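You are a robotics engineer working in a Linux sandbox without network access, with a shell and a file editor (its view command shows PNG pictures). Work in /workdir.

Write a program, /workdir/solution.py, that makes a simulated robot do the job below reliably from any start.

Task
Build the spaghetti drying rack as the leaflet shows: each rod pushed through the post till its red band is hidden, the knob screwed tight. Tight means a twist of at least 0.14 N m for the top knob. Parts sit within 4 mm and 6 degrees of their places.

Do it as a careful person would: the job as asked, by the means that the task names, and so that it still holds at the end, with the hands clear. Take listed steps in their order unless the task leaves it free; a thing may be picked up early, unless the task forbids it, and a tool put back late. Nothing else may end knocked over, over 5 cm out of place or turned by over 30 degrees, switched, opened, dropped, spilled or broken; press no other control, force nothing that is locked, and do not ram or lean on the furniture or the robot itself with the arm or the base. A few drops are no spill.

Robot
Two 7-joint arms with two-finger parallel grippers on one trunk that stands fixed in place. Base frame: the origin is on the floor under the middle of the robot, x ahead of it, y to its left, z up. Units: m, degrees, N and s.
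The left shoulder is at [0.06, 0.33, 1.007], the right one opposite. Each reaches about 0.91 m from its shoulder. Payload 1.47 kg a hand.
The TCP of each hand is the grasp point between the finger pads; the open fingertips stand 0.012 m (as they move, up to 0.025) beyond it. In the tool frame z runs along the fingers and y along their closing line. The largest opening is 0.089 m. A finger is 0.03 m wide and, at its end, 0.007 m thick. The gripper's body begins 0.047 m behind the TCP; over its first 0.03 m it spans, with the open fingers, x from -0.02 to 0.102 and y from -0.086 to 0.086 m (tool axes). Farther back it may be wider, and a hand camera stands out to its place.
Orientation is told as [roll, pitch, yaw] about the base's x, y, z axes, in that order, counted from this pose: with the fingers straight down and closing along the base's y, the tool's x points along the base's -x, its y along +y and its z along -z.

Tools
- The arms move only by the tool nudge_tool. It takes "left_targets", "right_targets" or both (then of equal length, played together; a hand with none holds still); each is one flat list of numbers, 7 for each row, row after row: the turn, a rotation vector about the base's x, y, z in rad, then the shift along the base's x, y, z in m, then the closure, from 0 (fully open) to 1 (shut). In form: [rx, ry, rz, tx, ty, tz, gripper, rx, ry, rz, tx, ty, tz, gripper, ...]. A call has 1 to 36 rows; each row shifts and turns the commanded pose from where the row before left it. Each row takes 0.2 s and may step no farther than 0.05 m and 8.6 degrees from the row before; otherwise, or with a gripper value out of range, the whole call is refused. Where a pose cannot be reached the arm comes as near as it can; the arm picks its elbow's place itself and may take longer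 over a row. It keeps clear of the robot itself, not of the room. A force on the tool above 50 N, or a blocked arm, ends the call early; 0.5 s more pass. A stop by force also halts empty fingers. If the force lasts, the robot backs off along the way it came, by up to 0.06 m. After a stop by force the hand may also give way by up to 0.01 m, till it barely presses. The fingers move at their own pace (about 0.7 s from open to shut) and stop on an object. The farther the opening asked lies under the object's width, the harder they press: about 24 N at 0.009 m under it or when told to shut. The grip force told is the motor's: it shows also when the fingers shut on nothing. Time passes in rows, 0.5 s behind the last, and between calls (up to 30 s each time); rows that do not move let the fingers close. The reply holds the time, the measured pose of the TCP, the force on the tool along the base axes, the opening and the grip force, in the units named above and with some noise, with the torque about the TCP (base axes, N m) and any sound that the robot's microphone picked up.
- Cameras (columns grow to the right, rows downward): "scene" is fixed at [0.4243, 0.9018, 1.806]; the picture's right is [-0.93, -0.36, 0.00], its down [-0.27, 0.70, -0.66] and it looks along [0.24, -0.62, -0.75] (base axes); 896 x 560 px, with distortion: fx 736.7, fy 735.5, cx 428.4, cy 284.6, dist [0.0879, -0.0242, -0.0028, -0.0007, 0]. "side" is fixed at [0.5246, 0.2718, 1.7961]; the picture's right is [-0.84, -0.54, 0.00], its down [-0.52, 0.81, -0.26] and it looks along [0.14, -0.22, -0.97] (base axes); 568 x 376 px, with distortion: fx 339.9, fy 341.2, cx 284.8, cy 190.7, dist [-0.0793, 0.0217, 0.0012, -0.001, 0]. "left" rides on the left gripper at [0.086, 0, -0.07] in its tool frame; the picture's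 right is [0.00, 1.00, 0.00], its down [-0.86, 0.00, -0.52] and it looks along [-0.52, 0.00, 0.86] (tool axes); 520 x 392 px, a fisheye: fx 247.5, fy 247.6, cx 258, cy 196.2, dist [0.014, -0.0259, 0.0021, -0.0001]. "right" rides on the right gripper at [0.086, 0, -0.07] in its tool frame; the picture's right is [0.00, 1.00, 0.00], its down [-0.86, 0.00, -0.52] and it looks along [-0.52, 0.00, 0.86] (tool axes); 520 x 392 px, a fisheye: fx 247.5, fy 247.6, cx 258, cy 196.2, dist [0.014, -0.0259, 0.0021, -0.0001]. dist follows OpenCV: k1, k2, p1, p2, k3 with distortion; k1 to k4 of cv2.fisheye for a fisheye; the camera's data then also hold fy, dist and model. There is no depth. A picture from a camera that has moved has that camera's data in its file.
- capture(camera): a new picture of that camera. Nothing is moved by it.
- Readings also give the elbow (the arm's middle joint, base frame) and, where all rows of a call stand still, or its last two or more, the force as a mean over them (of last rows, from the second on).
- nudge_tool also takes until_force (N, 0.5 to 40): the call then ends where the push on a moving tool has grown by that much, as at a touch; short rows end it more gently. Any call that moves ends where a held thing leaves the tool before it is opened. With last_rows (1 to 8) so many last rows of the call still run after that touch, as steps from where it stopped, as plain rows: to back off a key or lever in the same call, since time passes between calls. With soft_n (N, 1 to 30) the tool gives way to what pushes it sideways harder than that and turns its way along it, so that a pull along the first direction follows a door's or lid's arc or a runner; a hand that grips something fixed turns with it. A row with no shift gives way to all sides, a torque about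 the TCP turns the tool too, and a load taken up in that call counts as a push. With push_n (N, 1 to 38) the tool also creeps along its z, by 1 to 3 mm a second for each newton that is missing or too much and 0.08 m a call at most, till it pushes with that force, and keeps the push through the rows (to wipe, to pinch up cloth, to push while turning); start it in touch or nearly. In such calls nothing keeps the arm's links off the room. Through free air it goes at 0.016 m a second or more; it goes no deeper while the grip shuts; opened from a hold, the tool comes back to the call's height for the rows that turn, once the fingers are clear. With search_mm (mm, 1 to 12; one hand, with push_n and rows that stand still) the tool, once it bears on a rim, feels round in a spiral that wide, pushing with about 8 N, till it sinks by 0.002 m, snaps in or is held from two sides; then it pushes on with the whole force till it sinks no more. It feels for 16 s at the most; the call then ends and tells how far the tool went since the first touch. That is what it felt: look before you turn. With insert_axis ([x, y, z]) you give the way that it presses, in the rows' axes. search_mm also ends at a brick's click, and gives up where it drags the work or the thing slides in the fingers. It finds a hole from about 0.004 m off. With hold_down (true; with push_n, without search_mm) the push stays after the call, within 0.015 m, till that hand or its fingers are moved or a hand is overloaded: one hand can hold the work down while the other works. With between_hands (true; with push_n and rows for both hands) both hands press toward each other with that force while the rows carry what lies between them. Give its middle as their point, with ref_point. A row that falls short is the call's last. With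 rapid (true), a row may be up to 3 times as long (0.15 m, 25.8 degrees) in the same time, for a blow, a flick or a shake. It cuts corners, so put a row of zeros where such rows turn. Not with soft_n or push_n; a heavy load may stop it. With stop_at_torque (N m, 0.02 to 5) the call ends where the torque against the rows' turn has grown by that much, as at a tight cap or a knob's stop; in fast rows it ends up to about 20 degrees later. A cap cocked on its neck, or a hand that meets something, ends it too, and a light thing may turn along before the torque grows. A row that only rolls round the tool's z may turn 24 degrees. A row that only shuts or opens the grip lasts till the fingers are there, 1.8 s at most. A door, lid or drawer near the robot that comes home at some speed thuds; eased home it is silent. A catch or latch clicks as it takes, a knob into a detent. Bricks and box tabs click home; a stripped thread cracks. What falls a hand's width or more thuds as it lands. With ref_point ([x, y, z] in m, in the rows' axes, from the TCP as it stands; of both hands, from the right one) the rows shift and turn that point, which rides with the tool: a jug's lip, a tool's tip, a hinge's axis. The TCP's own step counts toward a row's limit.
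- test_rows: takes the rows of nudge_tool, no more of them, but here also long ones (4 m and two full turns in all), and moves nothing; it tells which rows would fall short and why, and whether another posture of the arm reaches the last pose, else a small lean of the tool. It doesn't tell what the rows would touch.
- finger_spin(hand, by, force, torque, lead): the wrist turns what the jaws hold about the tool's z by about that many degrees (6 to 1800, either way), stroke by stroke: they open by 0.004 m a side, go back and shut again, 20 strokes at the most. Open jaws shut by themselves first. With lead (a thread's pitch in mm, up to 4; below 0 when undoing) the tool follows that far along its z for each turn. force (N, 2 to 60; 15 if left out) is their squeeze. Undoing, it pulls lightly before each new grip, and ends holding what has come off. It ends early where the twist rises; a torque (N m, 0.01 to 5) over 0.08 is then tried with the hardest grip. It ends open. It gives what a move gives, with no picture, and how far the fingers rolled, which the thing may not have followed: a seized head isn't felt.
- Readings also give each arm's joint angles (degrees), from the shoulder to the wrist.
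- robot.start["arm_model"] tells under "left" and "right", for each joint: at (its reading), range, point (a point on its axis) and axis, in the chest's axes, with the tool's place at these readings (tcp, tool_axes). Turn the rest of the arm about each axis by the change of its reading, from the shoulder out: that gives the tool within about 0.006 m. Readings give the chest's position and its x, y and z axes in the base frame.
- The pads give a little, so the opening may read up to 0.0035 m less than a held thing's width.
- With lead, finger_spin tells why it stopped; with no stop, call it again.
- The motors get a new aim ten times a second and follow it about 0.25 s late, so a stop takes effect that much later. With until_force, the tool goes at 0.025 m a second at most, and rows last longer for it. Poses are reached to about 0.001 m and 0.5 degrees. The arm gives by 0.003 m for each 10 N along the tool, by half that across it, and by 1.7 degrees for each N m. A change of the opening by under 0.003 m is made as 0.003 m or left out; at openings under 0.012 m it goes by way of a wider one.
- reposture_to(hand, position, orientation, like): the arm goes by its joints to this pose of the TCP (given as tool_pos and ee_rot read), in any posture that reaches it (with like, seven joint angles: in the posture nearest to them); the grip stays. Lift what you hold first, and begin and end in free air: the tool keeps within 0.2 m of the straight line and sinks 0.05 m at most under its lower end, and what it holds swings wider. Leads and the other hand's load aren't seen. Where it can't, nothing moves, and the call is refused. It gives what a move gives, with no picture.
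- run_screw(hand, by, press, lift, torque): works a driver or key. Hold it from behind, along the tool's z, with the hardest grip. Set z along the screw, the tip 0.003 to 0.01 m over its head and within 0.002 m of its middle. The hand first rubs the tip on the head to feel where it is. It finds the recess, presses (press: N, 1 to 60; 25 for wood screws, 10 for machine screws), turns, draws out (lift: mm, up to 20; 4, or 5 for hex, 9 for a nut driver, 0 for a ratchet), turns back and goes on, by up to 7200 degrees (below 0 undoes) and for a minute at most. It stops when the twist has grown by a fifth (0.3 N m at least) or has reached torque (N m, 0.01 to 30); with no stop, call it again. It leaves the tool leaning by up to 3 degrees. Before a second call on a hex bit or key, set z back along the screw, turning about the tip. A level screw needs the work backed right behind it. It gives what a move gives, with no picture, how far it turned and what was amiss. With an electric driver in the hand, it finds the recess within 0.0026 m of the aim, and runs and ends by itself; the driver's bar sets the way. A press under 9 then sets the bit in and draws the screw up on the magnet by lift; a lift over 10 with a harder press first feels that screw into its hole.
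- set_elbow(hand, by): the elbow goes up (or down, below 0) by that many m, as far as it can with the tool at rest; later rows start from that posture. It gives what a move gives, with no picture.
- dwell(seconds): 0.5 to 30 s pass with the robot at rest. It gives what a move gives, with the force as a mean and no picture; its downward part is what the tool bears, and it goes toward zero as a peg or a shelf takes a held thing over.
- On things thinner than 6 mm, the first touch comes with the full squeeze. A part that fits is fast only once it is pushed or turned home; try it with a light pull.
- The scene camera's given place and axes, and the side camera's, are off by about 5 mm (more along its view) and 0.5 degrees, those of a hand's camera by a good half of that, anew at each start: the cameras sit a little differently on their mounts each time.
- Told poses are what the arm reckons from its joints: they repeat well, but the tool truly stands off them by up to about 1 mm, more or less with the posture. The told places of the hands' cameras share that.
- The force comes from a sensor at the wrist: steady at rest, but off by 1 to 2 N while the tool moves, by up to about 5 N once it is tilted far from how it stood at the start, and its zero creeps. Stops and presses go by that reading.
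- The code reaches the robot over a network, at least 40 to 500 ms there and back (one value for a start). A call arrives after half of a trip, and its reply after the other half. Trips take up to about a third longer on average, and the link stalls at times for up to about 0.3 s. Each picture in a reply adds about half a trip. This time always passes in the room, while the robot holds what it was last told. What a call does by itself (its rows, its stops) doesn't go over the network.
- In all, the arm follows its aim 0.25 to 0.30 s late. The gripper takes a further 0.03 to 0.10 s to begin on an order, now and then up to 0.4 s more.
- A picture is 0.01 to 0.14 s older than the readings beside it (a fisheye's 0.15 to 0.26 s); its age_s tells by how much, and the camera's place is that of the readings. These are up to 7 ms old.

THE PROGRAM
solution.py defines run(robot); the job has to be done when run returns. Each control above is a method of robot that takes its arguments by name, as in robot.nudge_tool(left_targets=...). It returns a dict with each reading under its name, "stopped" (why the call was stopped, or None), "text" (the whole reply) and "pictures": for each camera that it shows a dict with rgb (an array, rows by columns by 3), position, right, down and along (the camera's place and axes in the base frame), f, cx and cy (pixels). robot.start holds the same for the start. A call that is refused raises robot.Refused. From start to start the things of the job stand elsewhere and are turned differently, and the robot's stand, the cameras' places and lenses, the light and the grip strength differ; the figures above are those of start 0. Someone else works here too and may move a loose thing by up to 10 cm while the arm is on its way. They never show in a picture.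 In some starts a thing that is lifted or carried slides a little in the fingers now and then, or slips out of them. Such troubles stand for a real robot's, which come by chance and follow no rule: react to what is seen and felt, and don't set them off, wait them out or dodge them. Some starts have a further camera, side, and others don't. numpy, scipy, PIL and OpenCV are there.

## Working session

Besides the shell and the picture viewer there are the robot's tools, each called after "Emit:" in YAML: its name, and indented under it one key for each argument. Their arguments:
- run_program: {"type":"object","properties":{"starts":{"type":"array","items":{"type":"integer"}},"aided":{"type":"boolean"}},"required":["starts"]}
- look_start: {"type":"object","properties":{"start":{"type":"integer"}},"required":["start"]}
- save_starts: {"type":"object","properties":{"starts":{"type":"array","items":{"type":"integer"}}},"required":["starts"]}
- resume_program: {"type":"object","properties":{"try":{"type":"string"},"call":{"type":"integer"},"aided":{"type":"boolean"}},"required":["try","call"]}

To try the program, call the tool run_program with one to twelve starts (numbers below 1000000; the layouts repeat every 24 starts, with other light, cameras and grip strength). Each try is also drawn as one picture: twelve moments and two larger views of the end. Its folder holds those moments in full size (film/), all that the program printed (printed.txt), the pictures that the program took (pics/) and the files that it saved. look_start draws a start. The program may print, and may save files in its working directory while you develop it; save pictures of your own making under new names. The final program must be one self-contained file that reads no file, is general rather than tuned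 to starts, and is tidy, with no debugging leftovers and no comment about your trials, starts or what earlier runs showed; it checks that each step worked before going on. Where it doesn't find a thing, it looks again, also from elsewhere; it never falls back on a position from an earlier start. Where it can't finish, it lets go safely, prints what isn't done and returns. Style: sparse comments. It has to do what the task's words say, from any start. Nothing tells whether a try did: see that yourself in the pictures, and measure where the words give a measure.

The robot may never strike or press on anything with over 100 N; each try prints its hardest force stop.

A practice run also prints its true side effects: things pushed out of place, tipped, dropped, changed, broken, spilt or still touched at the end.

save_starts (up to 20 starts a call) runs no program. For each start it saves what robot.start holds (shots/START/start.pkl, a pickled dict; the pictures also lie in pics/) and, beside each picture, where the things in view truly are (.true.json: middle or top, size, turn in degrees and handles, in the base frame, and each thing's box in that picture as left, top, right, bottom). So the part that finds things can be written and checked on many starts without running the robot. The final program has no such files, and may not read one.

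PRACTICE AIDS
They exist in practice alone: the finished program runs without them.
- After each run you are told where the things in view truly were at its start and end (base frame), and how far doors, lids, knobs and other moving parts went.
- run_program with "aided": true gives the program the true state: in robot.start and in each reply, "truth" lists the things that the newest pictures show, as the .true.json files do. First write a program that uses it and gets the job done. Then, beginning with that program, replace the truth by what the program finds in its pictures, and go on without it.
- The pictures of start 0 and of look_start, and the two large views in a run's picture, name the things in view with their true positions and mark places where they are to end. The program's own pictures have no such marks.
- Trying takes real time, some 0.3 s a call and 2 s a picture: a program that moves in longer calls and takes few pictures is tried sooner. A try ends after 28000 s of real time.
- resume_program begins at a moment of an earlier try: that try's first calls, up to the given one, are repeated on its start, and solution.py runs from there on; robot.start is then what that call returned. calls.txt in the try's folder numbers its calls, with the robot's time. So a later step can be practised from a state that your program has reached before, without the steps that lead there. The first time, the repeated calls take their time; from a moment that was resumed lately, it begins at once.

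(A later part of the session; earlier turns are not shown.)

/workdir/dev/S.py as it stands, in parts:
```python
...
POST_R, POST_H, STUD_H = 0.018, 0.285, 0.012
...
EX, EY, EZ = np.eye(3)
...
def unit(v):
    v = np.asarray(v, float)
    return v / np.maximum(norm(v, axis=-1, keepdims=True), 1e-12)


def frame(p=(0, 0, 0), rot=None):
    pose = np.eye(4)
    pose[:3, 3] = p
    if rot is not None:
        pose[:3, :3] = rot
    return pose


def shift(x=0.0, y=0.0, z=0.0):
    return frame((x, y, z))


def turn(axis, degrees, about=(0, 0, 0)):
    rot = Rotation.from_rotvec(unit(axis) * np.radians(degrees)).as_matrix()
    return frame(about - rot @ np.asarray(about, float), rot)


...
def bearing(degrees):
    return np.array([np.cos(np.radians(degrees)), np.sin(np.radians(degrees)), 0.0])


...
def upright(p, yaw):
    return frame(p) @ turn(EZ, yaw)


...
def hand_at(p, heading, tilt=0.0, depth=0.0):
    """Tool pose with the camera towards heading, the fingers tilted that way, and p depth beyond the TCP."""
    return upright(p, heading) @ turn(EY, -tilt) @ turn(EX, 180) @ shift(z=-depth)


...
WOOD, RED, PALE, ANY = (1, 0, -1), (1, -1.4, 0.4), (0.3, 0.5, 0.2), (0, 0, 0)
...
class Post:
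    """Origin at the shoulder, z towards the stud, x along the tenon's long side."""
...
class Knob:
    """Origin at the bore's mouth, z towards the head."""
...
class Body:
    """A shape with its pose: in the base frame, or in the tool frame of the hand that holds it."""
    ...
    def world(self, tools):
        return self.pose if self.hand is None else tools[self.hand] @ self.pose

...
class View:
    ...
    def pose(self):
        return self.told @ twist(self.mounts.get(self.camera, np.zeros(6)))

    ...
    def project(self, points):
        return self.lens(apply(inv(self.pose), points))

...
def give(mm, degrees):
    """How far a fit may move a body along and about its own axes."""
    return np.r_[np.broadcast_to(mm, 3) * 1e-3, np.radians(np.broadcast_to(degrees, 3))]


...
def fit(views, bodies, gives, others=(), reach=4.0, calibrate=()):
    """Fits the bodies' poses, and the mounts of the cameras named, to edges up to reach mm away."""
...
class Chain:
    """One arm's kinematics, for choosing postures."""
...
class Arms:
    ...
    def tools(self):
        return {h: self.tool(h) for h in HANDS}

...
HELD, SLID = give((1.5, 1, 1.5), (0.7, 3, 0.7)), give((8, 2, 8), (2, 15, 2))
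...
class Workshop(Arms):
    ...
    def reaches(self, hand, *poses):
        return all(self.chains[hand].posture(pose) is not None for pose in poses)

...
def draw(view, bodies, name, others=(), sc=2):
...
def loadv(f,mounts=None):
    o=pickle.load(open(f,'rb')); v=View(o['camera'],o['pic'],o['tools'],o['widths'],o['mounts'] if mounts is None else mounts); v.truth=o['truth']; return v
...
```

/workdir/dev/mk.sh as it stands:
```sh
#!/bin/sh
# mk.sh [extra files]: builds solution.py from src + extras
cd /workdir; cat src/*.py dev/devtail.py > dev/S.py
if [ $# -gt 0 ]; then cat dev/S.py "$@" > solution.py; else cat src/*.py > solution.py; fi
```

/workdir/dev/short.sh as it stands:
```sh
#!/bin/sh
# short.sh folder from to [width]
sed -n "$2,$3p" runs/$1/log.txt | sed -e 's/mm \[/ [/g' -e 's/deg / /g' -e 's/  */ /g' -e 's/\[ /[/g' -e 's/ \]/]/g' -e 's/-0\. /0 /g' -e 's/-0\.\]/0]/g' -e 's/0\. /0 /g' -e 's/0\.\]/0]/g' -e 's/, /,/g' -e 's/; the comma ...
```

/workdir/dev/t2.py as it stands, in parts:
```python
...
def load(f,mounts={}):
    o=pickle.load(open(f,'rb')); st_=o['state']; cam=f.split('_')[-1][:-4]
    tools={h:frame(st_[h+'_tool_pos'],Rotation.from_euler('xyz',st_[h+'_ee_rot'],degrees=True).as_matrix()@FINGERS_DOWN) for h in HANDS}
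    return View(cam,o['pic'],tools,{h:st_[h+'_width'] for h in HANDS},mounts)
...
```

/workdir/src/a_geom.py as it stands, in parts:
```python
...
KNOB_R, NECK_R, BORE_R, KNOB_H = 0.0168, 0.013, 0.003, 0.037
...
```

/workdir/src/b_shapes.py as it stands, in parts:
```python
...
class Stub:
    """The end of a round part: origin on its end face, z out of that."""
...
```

```bash
cd /workdir; cat dev/rods.py; awk '/STEP the knob/{f=1} f' runs/022_start53/log.txt | head -50 | cut -c1-190
```

```text
import sys,glob,pickle,numpy as np
for d in sys.argv[1:]:
    print('==',d); last={}
    for f in sorted(glob.glob(d+'/v*.pkl')):
        o=pickle.load(open(f,'rb')); T=[t for t in o['truth'] or [] if 'centre' in t]
        p=[t for t in T if t['name']=='rack post']
        if not p or p[0]['centre'][2]<0.89: continue
        c=np.array(p[0]['centre']); ch=[]
        for t in T:
            if t['name']=='drying rod' and t['centre'][2]>0.85 and np.hypot(*(np.array(t['centre'])-c)[:2])<0.0125+0.02*bool(last.get(round((t['centre'][2]-.866)/.021)) is not None):
                k=round((t['centre'][2]-.866)/.021); y=np.radians(p[0]['yaw']-80+20*k)
                off=(np.array(t['centre'])-c)[:2]@[np.cos(y),np.sin(y)]*1e3
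                if k not in last or abs(off-last[k])>1.9: last[k]=off; ch.append(f'r{k+1}:{off:.0f}')
        if ch: print(f[-8:-4],*ch,end='; ')
    print()
STEP the knob 963.6 call 474
  v138 rack 0.92 [ 0.9 -1.2 -0. ]mm [-0.  -0.   0.3]deg err [-1, 0, -1]; 0.92 [ 0.7 -0.5  0.5]mm [-0.  -0.1 -0. ]deg err [-1, 0, -2]; tilt 0.1
  v139 rack 0.93 [-0.3 -0.3 -0. ]mm [ 0.  -0.  -1.4]deg err [-1, 1, -1]; 0.84 [-0.   0.  -0.1]mm [-0.  0.  0.]deg err [-1, 0, -3]; tilt 0.3
  spin 80 -> 72; hand 100
  v140 rack 0.96 [ 0.7  0.4 -0. ]mm [-0.   0.   0.2]deg err [-1, 0, -1]; 0.83 [-0.5  3.4  0.7]mm [ 0.8 -0.5  0. ]deg err [1, 0, -3]; tilt 0.8
  v141 rack 0.21 [-1.8  1.1  0. ]mm [ 0.  -0.  -1.2]deg err [-2, -1, -1]; 0.94 [ 0.1 -0.1 -0. ]mm [-0. -0.  0.]deg err [-1, -1, -3]; tilt 0.8
  spin 18 -> 2; hand 75
  v142 rack 0.16 [-1.6  0.6  0. ]mm [ 0.  -0.  -0.3]deg err [-2, -1, -1]; 0.93 [-0.1  0.1 -0. ]mm [0. 0. 0.]deg err [0, -3, -4]; tilt 0.9
  spin 9 -> 5; hand 84
  knob_at 0.80 mid [0.563 0.27  0.765] axis [-0.02  0.03  1.  ]
  v145 refit knob 0.79 [-1.9  0.5 -1.3]mm [-0.  0. -0.]deg err [-3, 1, -3]
  v146 refit knob 0.77 [ 0.2 -0.2  0.9]mm [-0.  0. -0.]deg err [-3, 1, -2]
  feel left 30 went 30.0 False F[ 0.3  0.4 -0.7]
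  v147 hold knob 0.83 moved [-0.   0.4  0.8]mm [-0.1 -1.   0. ]deg err [-3, 1, -2] w0.0336
  v149 hold knob 0.63 moved [ 0.9 -0.1 -1.8]mm [-0. -0. -0.]deg err [-1, 0, -1] w0.0336
  v149 rack 0.30 [ 1.2 -1.2 -0. ]mm [0.  0.  1.1]deg err [-4, -2, -1]; 0.61 [-0.5  2.1  1.3]mm [-0.2 -0.1  0. ]deg err [0, -1, -1]; tilt 0.9
  v151 hold knob 0.65 moved [-0.4 -0.1  0. ]mm [-0.   0.2 -0. ]deg err [-1, 0, -1] w0.0336
  v151 rack 0.19 [ 1.2 -0.2 -0. ]mm [0.  0.  0.3]deg err [-4, -3, -1]; 0.65 [-0.3  0.7  0.9]mm [ 0.  0. -0.]deg err [1, -1, 0]; tilt 0.9
  feel left 14 went 5.8 True F[-0.1  0.5 -0.4]
  v153 hold knob 0.62 moved [0.6 0.1 0.1]mm [-0.1 -0.4 -0. ]deg err [-1, 0, -2] w0.0336
  v155 hold knob 0.65 moved [-0.7 -0.3 -0. ]mm [0.  0.4 0. ]deg err [-1, 0, -1] w0.0336
  v155 rack 0.30 [ 2.1 -0.6 -0. ]mm [0.  0.  0.6]deg err [-5, -5, -1]; 0.71 [-0.7  0.2  0.5]mm [ 0.   0.1 -0. ]deg err [1, -1, 0]; tilt 0.9
  v157 hold knob 0.64 moved [ 0.4 -0.   0.1]mm [-0.1 -0.2 -0. ]deg err [-1, 1, -1] w0.0336
  v157 rack 0.32 [ 1.1 -0.4  0. ]mm [0.  0.  0.8]deg err [-6, -6, -1]; 0.68 [-0.3 -0.2  0.2]mm [-0.1  0.   0. ]deg err [1, -1, 0]; tilt 0.8
  feel left 14 went 6.7 True F[ 0.1  0.5 -0.5]
  v159 hold knob 0.60 moved [ 0.   0.3 -0.2]mm [-0.2 -0.3 -0. ]deg err [-1, 1, -2] w0.0336
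  v161 hold knob 0.64 moved [-0.1 -0.3  0.2]mm [ 0.  -0.1 -0. ]deg err [-1, 1, -1] w0.0336
  v161 rack 0.31 [ 0.1 -0.1  0. ]mm [-0.  -0.  -0.2]deg err [-6, -6, -1]; 0.72 [-0.3 -0.3  0.5]mm [-0.1  0.1  0. ]deg err [1, 0, 1]; tilt 0.7
  v163 hold knob 0.64 moved [-0.1  0.2  0.1]mm [0.1 0.2 0. ]deg err [-1, 0, -2] w0.0336
  v163 rack 0.35 [ 0.  -0.1 -0. ]mm [-0.  -0.   1.9]deg err [-6, -6, -1]; 0.71 [-0.2 -0.1  0.4]mm [-0.1  0.   0. ]deg err [1, 0, 1]; tilt 0.6
  feel left 14 went 7.7 True F[-0.2  0.5 -0.1]
  v165 hold knob 0.61 moved [ 0.2 -0.3  0.1]mm [-0.  -0.5 -0. ]deg err [-1, 1, -2] w0.0336
  [call 547 nudge_tool t1086.4]  ['heard: thud']
STEP tightening the knob 1086.4 call 547
Trouble with tightening the knob: the fingers missed the foot.
  v168 rack 0.25 [-7.4 -1.5  0. ]mm [-0. -0. -2.]deg err [-3, -19, -1]; 0.28 [-1.4 -0.6  0.1]mm [ 0.1 -0.9 -0. ]deg err [5, -17, 1]; tilt 1.4
  rise inf None
  knob_at 0.91 mid [ 0.659 -0.065  0.757] axis [-0.22 -0.98  0.05]
  v168 survey [('fee', 0.25, [-1, 0, -2]), ('pos', 0.18, [-6, -3, 1]), ('kno', 0.91, [0, 1, 0])] rods 0
STEP the knob 1118.0 call 563
  knob_at 0.94 mid [ 0.661 -0.066  0.757] axis [-0.17 -0.98 -0.02]
Traceback (most recent call last):
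  File "solution.py", line 1846, in run
    try: _run(robot)
         ~~~~^^^^^^^
  File "solution.py", line 1755, in run
    left = job.build()
  File "solution.py", line 1739, in build
    step()
    ~~~~^^
```

```bash
cd /workdir; sh dev/mk.sh dev/empty.py; cat > dev/t50.py <<'E'
from S import *
import sys
def setup(v):
    T=[t for t in v.truth if 'centre' in t]
    p=[t for t in T if t['name']=='rack post'][0]; k=[t for t in T if t['name']=='top knob'][0]
    return p,k
ims=[]
for run,ns in (('022_start53',range(148,166)),('022_start58',range(171,177))):
    for n in ns:
        v=loadv(f'../runs/{run}/v{n:03d}.pkl')
        try: p,k=setup(v)
        except IndexError: print(n,v.camera,'no truth'); continue
        post=Body(Post([0]*9,True),upright(np.array(p['centre'])-0.135*EZ,p['yaw']))
        knob=Body(Knob(),inv(v.tools['left'])@frame(np.array(k['centre'])-0.0185*EZ),'left')
        fit([v],[post],[give(2,(1,1,3))],[knob],reach=3)
        fit([v],[knob],[HELD],[post],reach=3)
        known=[Body(Post([0]*9,True),post.pose@shift(z=-0.002))]
        top = Body(Stub(POST_R, 0.04, WOOD), post.pose @ shift(z=POST_H))
        neck = Body(Stub(NECK_R, 0.013, RED), knob.world(v.tools) @ turn(EX, 180))
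        fit([v], [top, neck], [give(2, 0.3)] * 2, [post,knob], reach=3)
        d=top.at-neck.at; s=unit(top.at-v.pose[:3,3]); h=unit(np.cross(EZ,s))
        print(run[-2:],n,v.camera,f'{top.score:.2f} {neck.score:.2f}',np.round(d*1e3,1),'sight',np.round(s,2),'across',round(d@h*1e3,2),'gap',round(-d@np.cross(s,h)*1e3,1),'tool',np.round(v.tools['left'][:3,3]*1e3,1))
        if n in (150,151,174,173) :
            im=draw(v,[top,neck],None,[post,knob],sc=5); c=(v.project(top.at)*5).astype(int); ims.append(im[max(c[1]-220,0):][:360,max(c[0]-180,0):][:,:360])
cv2.imwrite('v/a.png',np.hstack([cv2.resize(i,(300,300)) for i in ims]))
E
cd dev; python3 t50.py
```

```text
53 148 left 0.88 0.74 [  2.5  -0.4 -30.8] sight [-0.48 -0.03 -0.87] across 0.54 gap 17.1 tool [ 572.3   39.9 1121.8]
53 149 right 0.91 0.97 [  2.1  -2.2 -31.6] sight [ 0.19  0.97 -0.13] across -2.51 gap 31.5 tool [ 572.3   39.9 1121.8]
53 150 left 0.82 0.71 [  0.1  -0.3 -15.9] sight [-0.54 -0.03 -0.84] across 0.34 gap 8.6 tool [ 575.1   39.7 1106.8]
53 151 right 0.89 0.85 [ -0.7  -2.4 -16.4] sight [ 0.19  0.97 -0.13] across 0.25 gap 16.6 tool [ 575.1   39.7 1106.8]
53 152 left 0.81 0.67 [ -0.9  -0.3 -11.2] sight [-0.56 -0.03 -0.83] across 0.26 gap 5.5 tool [ 576.    39.8 1102.5]
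53 153 right 0.79 0.75 [ -1.8  -2.9 -12.1] sight [ 0.19  0.97 -0.13] across 1.22 gap 12.4 tool [ 576.    39.8 1102.5]
53 154 left 0.89 0.73 [ -0.3  -0.7 -21.4] sight [-0.52 -0.03 -0.85] across 0.71 gap 10.9 tool [ 575.2   40.  1112. ]
53 155 right 0.90 0.80 [ -1.4  -3.4 -21.6] sight [ 0.19  0.97 -0.13] across 0.68 gap 21.9 tool [ 575.2   40.  1112. ]
53 156 left 0.89 0.67 [ -0.7  -0.5 -17.8] sight [-0.54 -0.03 -0.84] across 0.47 gap 9.0 tool [ 576.    39.8 1109. ]
53 157 right 0.90 0.86 [ -1.1  -2.3 -18.4] sight [ 0.19  0.97 -0.13] across 0.63 gap 18.5 tool [ 576.    39.8 1109. ]
53 158 left 0.81 0.62 [ -1.3  -0.5 -12.4] sight [-0.56 -0.03 -0.83] across 0.41 gap 5.9 tool [ 576.    39.9 1102.3]
53 159 right 0.77 0.77 [ -1.5  -2.9 -11.9] sight [ 0.19  0.97 -0.13] across 0.94 gap 12.2 tool [ 576.    39.9 1102.3]
53 160 left 0.88 0.73 [ -1.2  -0.7 -22.5] sight [-0.52 -0.02 -0.85] across 0.63 gap 10.7 tool [ 575.7   39.8 1113. ]
53 161 right 0.91 0.86 [ -1.6  -2.8 -22.4] sight [ 0.19  0.97 -0.13] across 0.99 gap 22.7 tool [ 575.7   39.8 1113. ]
53 162 left 0.85 0.70 [ -1.1   1.7 -18.7] sight [-0.53 -0.01 -0.85] across -1.73 gap 9.0 tool [ 575.9   37.6 1109.6]
53 163 right 0.91 0.89 [ -1.8  -0.2 -19. ] sight [ 0.19  0.97 -0.13] across 1.71 gap 18.9 tool [ 575.9   37.6 1109.6]
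53 164 left 0.82 0.64 [ -1.3   1.  -11.6] sight [-0.55 -0.02 -0.83] across -1.07 gap 5.3 tool [ 576.3   37.9 1102.7]
53 165 right 0.80 0.85 [ -2.3  -1.2 -11.9] sight [ 0.19  0.97 -0.13] across 2.06 gap 12.0 tool [ 576.3   37.9 1102.7]
58 171 left 0.76 0.71 [ -1.4   0.4 -31. ] sight [-0.51  0.   -0.86] across -0.35 gap 14.6 tool [ 574.3   27.6 1123.5]
58 172 right 0.64 0.86 [ -1.8  -1.5 -35.5] sight [ 0.16  0.98 -0.14] across 1.49 gap 35.4 tool [ 574.3   27.6 1123.5]
58 173 left 0.82 0.77 [  0.2   1.4 -16.4] sight [-0.54  0.01 -0.84] across -1.44 gap 9.0 tool [ 572.2   26.3 1108.1]
58 174 right 0.68 0.84 [  0.1  -0.2 -19.8] sight [ 0.16  0.98 -0.14] across -0.14 gap 19.6 tool [ 572.2   26.3 1108.1]
58 175 left 0.73 0.74 [ 0.7 -0.2 -5.2] sight [-0.56  0.   -0.83] across 0.23 gap 3.5 tool [ 572.    27.5 1097.9]
58 176 right 0.36 0.75 [ 0.4 -0.6 -5.8] sight [ 0.17  0.98 -0.12] across -0.5 gap 5.8 tool [ 572.    27.5 1097.9]
```

View /workdir/dev/v/a.png

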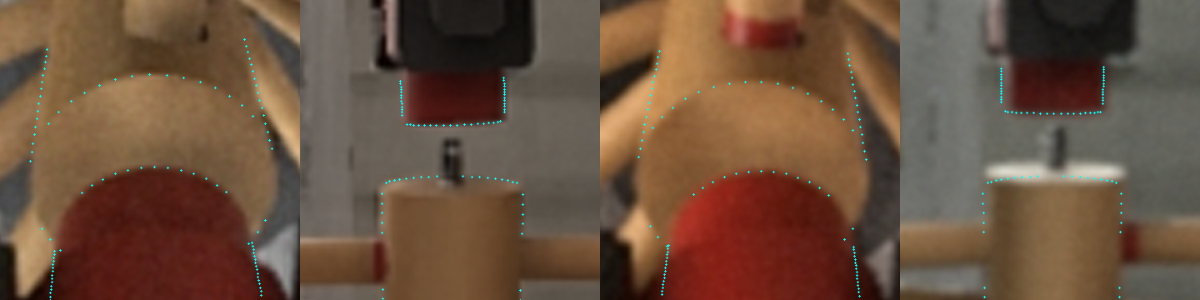

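```bash
cd /workdir; cat > dev/t51.py <<'E'
import re,glob,numpy as np,collections
D=collections.defaultdict(list)
for f in sorted(glob.glob('runs/022_start*/log.txt')):
    step='';prev=''
    for l in open(f):
        if l.startswith('Trouble with the knob') or l.startswith('STEP the knob'): break
        if l.startswith('STEP'): step=' '.join(l.split()[1:3])
        m=re.match(r'\s+v\d+ rack (\S+) .*?; (\d\.\d+) ',l)
        if m: D[(step,'sight' if 'hold rod' in prev else 'other')].append((float(m[1]),float(m[2])))
        prev=l
for k,v in sorted(D.items()):
    v=np.array(v); print(k,len(v),np.percentile(v[:,0],[0,5,50]).round(2),np.percentile(v[:,1],[0,5,50]).round(2))
E
python3 dev/t51.py; sh dev/short.sh 022_start58 232 277 150
```

```text
('rod 1', 'other') 56 [0.61 0.74 0.94] [0.59 0.74 0.84]
('rod 1', 'sight') 24 [0.83 0.85 0.95] [0.73 0.73 0.84]
('rod 2', 'other') 22 [0.64 0.77 0.94] [0.58 0.7  0.82]
('rod 2', 'sight') 24 [0.83 0.87 0.95] [0.66 0.71 0.8 ]
('rod 3', 'other') 29 [0.64 0.74 0.91] [0.67 0.7  0.82]
('rod 3', 'sight') 24 [0.84 0.88 0.94] [0.67 0.71 0.81]
('rod 4', 'other') 47 [0.37 0.75 0.89] [0.13 0.15 0.74]
('rod 4', 'sight') 23 [0.86 0.87 0.94] [0.09 0.18 0.8 ]
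('rod 5', 'other') 30 [0.66 0.84 0.93] [0.69 0.76 0.88]
('rod 5', 'sight') 21 [0.89 0.92 0.94] [0.64 0.73 0.8 ]
('rod 6', 'other') 31 [0.72 0.84 0.94] [0.65 0.78 0.85]
('rod 6', 'sight') 21 [0.92 0.92 0.95] [0.74 0.74 0.8 ]
('rod 7', 'other') 25 [0.57 0.73 0.9 ] [0.65 0.75 0.84]
('rod 7', 'sight') 21 [0.78 0.83 0.93] [0.67 0.69 0.81]
('rod 8', 'other') 33 [0.65 0.72 0.88] [0.67 0.71 0.83]
('rod 8', 'sight') 21 [0.7  0.72 0.92] [0.65 0.66 0.77]
('rod 9', 'other') 41 [0.51 0.82 0.96] [0.52 0.75 0.8 ]
('rod 9', 'sight') 18 [0.89 0.91 0.95] [0.62 0.66 0.78]
 v138 refit rod 0.93 [1.4 0.7 0.1] [-0.3 0 0] err [2,0,0]
 v139 refit rod 0.92 [-0.1 0.1 0.2] [-0.1 0 0] err [2,0,0]
 feel right 30 went 30.5 False F[1.5 0.1 0.5]
 v140 hold rod 0.97 moved [-0.3 -0.4 0.9] [0 0 -0.2] err [2,1,-1] w0.0115
 v141 hold rod 0.97 moved [-0.2 -0.2 -0.2] [0 0.1 0] err [1,1,-1] w0.0115
 feel right 14 went 7.7 True F[1.4 0.1 0.5]
STEP rod 9 865.8 call 508
 v142 rack 0.97 [0.1 0.3 0] [0 0 -0.1] err [0,0,0]; 0.84 [-0.2 0 -0.1] [0.1 0.1 0.4] err [-1,0,-2]; tilt 0.3
 v143 rack 0.97 [0.2 -0.4 0] [0 0 -0.1] err [0,-1,0]; 0.81 [-0.1 -0.1 0.1] [0 0.1 0.2] err [-1,0,-2]; tilt 0.3
 v144 refit rod 0.91 [-0.5 0.6 -2.] [0.5 -0.3 0] err [0,0,0]
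 v145 refit rod 0.92 [0 -0.1 0.2] [0 0 0] err [0,0,0]
 feel right 30 went 30.2 False F[1.8 -0.3 0.3]
 v146 hold rod 0.91 moved [-0.7 -0.2 0.7] [-0.1 0.2 0.1] err [0,0,-1] w0.0115
 v147 hold rod 0.92 moved [-0.4 0.1 -0.2] [0 -0.1 0] err [1,1,-1] w0.0115
 v147 rack 0.92 [2.3 1. 0] [0 0 -0.2] err [2,0,0]; 0.67 [0.5 0.2 1.] [0 0.3 0.3] err [1,0,-2]; tilt 0.5
 v148 hold rod 0.90 moved [0.4 0.2 0.3] [0.1 -0.1 -0.1] err [1,2,0] w0.0115
 v148 rack 0.94 [0 0.5 0] [0 0 0] err [2,1,0]; 0.62 [0.2 0 0.3] [0.1 -0.1 -0.1] err [1,-1,-1]; tilt 0.5
 feel right 16 went 15.3 False F[1.9 -0.1 0]
 feel right 120 went 120.7 False F[1.7 -0.1 0]
 v149 hold rod 0.92 moved [0 0.1 0] [0.3 0.5 -0.2] err [1,0,0] w0.0115
 v149 rack 0.94 [-1. -0.2 0] [0 0 0] err [1,1,0]; 0.82 [0.4 0.2 -0.1] [-0.2 -0.1 -0.2] err [1,0,-1]; tilt 0.2
 feel right 17 went 17.2 False F[1.5 0.1 -0.2]
 v151 rack 0.81 [0 -0.8 0] [0 0 -0.1] err [1,0,0]; 0.75 [0.3 0.3 -0.1] [0.1 -0.1 0.9] err [1,0,-1]; tilt 0.2
 band 0
STEP the knob 924.7 call 542
 v152 rack 0.94 [-1.8 0.1 0] [0 0 0.3] err [-1,0,0]; 0.83 [-0.2 -0.2 -0.5] [0.1 -0.1 0] err [0,0,-1]; tilt 0.3
 v153 rack 0.28 [-0.3 -2.2 0] [0 0 0.8] err [-1,0,0]; 0.80 [0.5 -0.2 0] [0 -0.1 0] err [0,2,-2]; tilt 0.4
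 spin 80 -> 56; hand 100
 v154 rack 0.33 [0.6 0.4 0] [0 0 0.3] err [-1,0,0]; 0.79 [0.1 -0.6 -0.5] [0.1 -0.1 0] err [-1,1,-1]; tilt 0.5
 v155 rack 0.28 [0.8 3.6 0] [0 0 -2.3] err [-3,5,0]; 0.64 [-0.2 1.3 -0.2] [0.3 0 0] err [-2,2,-2]; tilt 1.2
 spin 33 -> 25; hand 70
 knob_at 0.76 mid [0.567 0.269 0.766] axis [-0.01 0.05 1.]
 v158 refit knob 0.80 [-0.6 0.2 -1.4] [0 0 0] err [-1,-1,-2]
 v159 refit knob 0.73 [0.1 0 0.3] [0 0 0] err [-1,-1,-1]
 feel left 30 went 30.5 False F[0.1 0.2 -0.1]
 v160 hold knob 0.85 moved [-0.4 0.1 0.8] [0 -1.3 0] err [0,-1,-3] w0.0336
 v162 hold knob 0.72 moved [1. 0.2 -2.1] [-0.1 0 0] err [0,-1,-1] w0.0336
 v162 rack 0.34 [-0.7 -1.4 0] [0 0 -0.4] err [-2,4,0]; 0.44 [-0.3 -1. 0.5] [-0.2 -0.1 0] err [-2,1,-1]; tilt 1.1
Trouble with the knob: the rack is not where it was.
 feel left 86 went 38.8 True F[-0.4 0.2 0.8]
 v165 rack 0.24 [0.6 -2.5 0] [0 0 1.1] err [0,4,0]; 0.84 [0.2 -2.2 -0.4] [-0.2 0.2 0] err [0,1,-2]; tilt 0.8
 rise inf None
 knob_at 0.76 mid [0.567 0.27 0.765] axis [-0.03 0.01 1.]
 v165 survey [('fee',0.24,[0,4,0]),('pos',0.85,[0,1,-2]),('kno',0.76,[1,0,-1])] rods 0
STEP the knob 1009.5 call 587
 knob_at 0.82 mid [0.567 0.269 0.765] axis [-0.03 0.02 1.]
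```

```bash
cd /workdir; grep -h "^  site" runs/02[0-2]_*/log.txt | cut -c1-32 | sort | uniq | awk '{printf "%s %s; ", $2,$3}'; cat > dev/t52.py <<'E'
from S import *
S=pickle.load(open('../shots/0/start.pkl','rb'))
c=Chain(S,RIGHT); print(c.shoulder, np.degrees(c.limits).T)
for site in ((0.56,0.03),(0.6,0.03),(0.56,0.15),(0.62,0.15),(0.56,-0.03),(0.64,0.1),(0.6,0.25)):
    row=[]
    for h in (0,20,40,60,80):
        hold=hand_at(np.r_[site,0.76]-0.112*bearing(h),h,58,0.022)
        back=frame(-0.06*bearing(h)+0.03*EZ)@hold
        row.append((h,int(c.reaches(hold)),int(c.reaches(back))))
    print(site,row)
E
cd dev; echo; python3 t52.py
```

```text
[0.554 0.126; [0.554 0.132; [0.554 0.132; [0.554 0.132; [0.56 0.132; [0.56 0.132; [0.566 0.; [0.566 0.126; [0.572 0.03; [0.578 0.036; [0.578 0.234; [0.59 0.036; [0.602 0.078; [0.602 0.132; 
[ 0.0599 -0.3301  1.0069] [[-175. -116. -175.   -3. -175.  -95. -175.]
 [ 175.  118.  175.  181.  175.  178.  175.]]
(0.56, 0.03) [(0, 1, 1), (20, 1, 1), (40, 1, 1), (60, 1, 1), (80, 1, 1)]
(0.6, 0.03) [(0, 1, 1), (20, 1, 1), (40, 1, 1), (60, 1, 1), (80, 1, 1)]
(0.56, 0.15) [(0, 1, 1), (20, 1, 1), (40, 1, 1), (60, 1, 1), (80, 1, 1)]
(0.62, 0.15) [(0, 1, 1), (20, 1, 1), (40, 1, 1), (60, 1, 1), (80, 1, 1)]
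(0.56, -0.03) [(0, 1, 1), (20, 1, 1), (40, 1, 1), (60, 1, 1), (80, 1, 1)]
(0.64, 0.1) [(0, 1, 1), (20, 1, 1), (40, 1, 1), (60, 1, 1), (80, 1, 1)]
(0.6, 0.25) [(0, 1, 1), (20, 1, 1), (40, 1, 1), (60, 1, 1), (80, 1, 1)]
```

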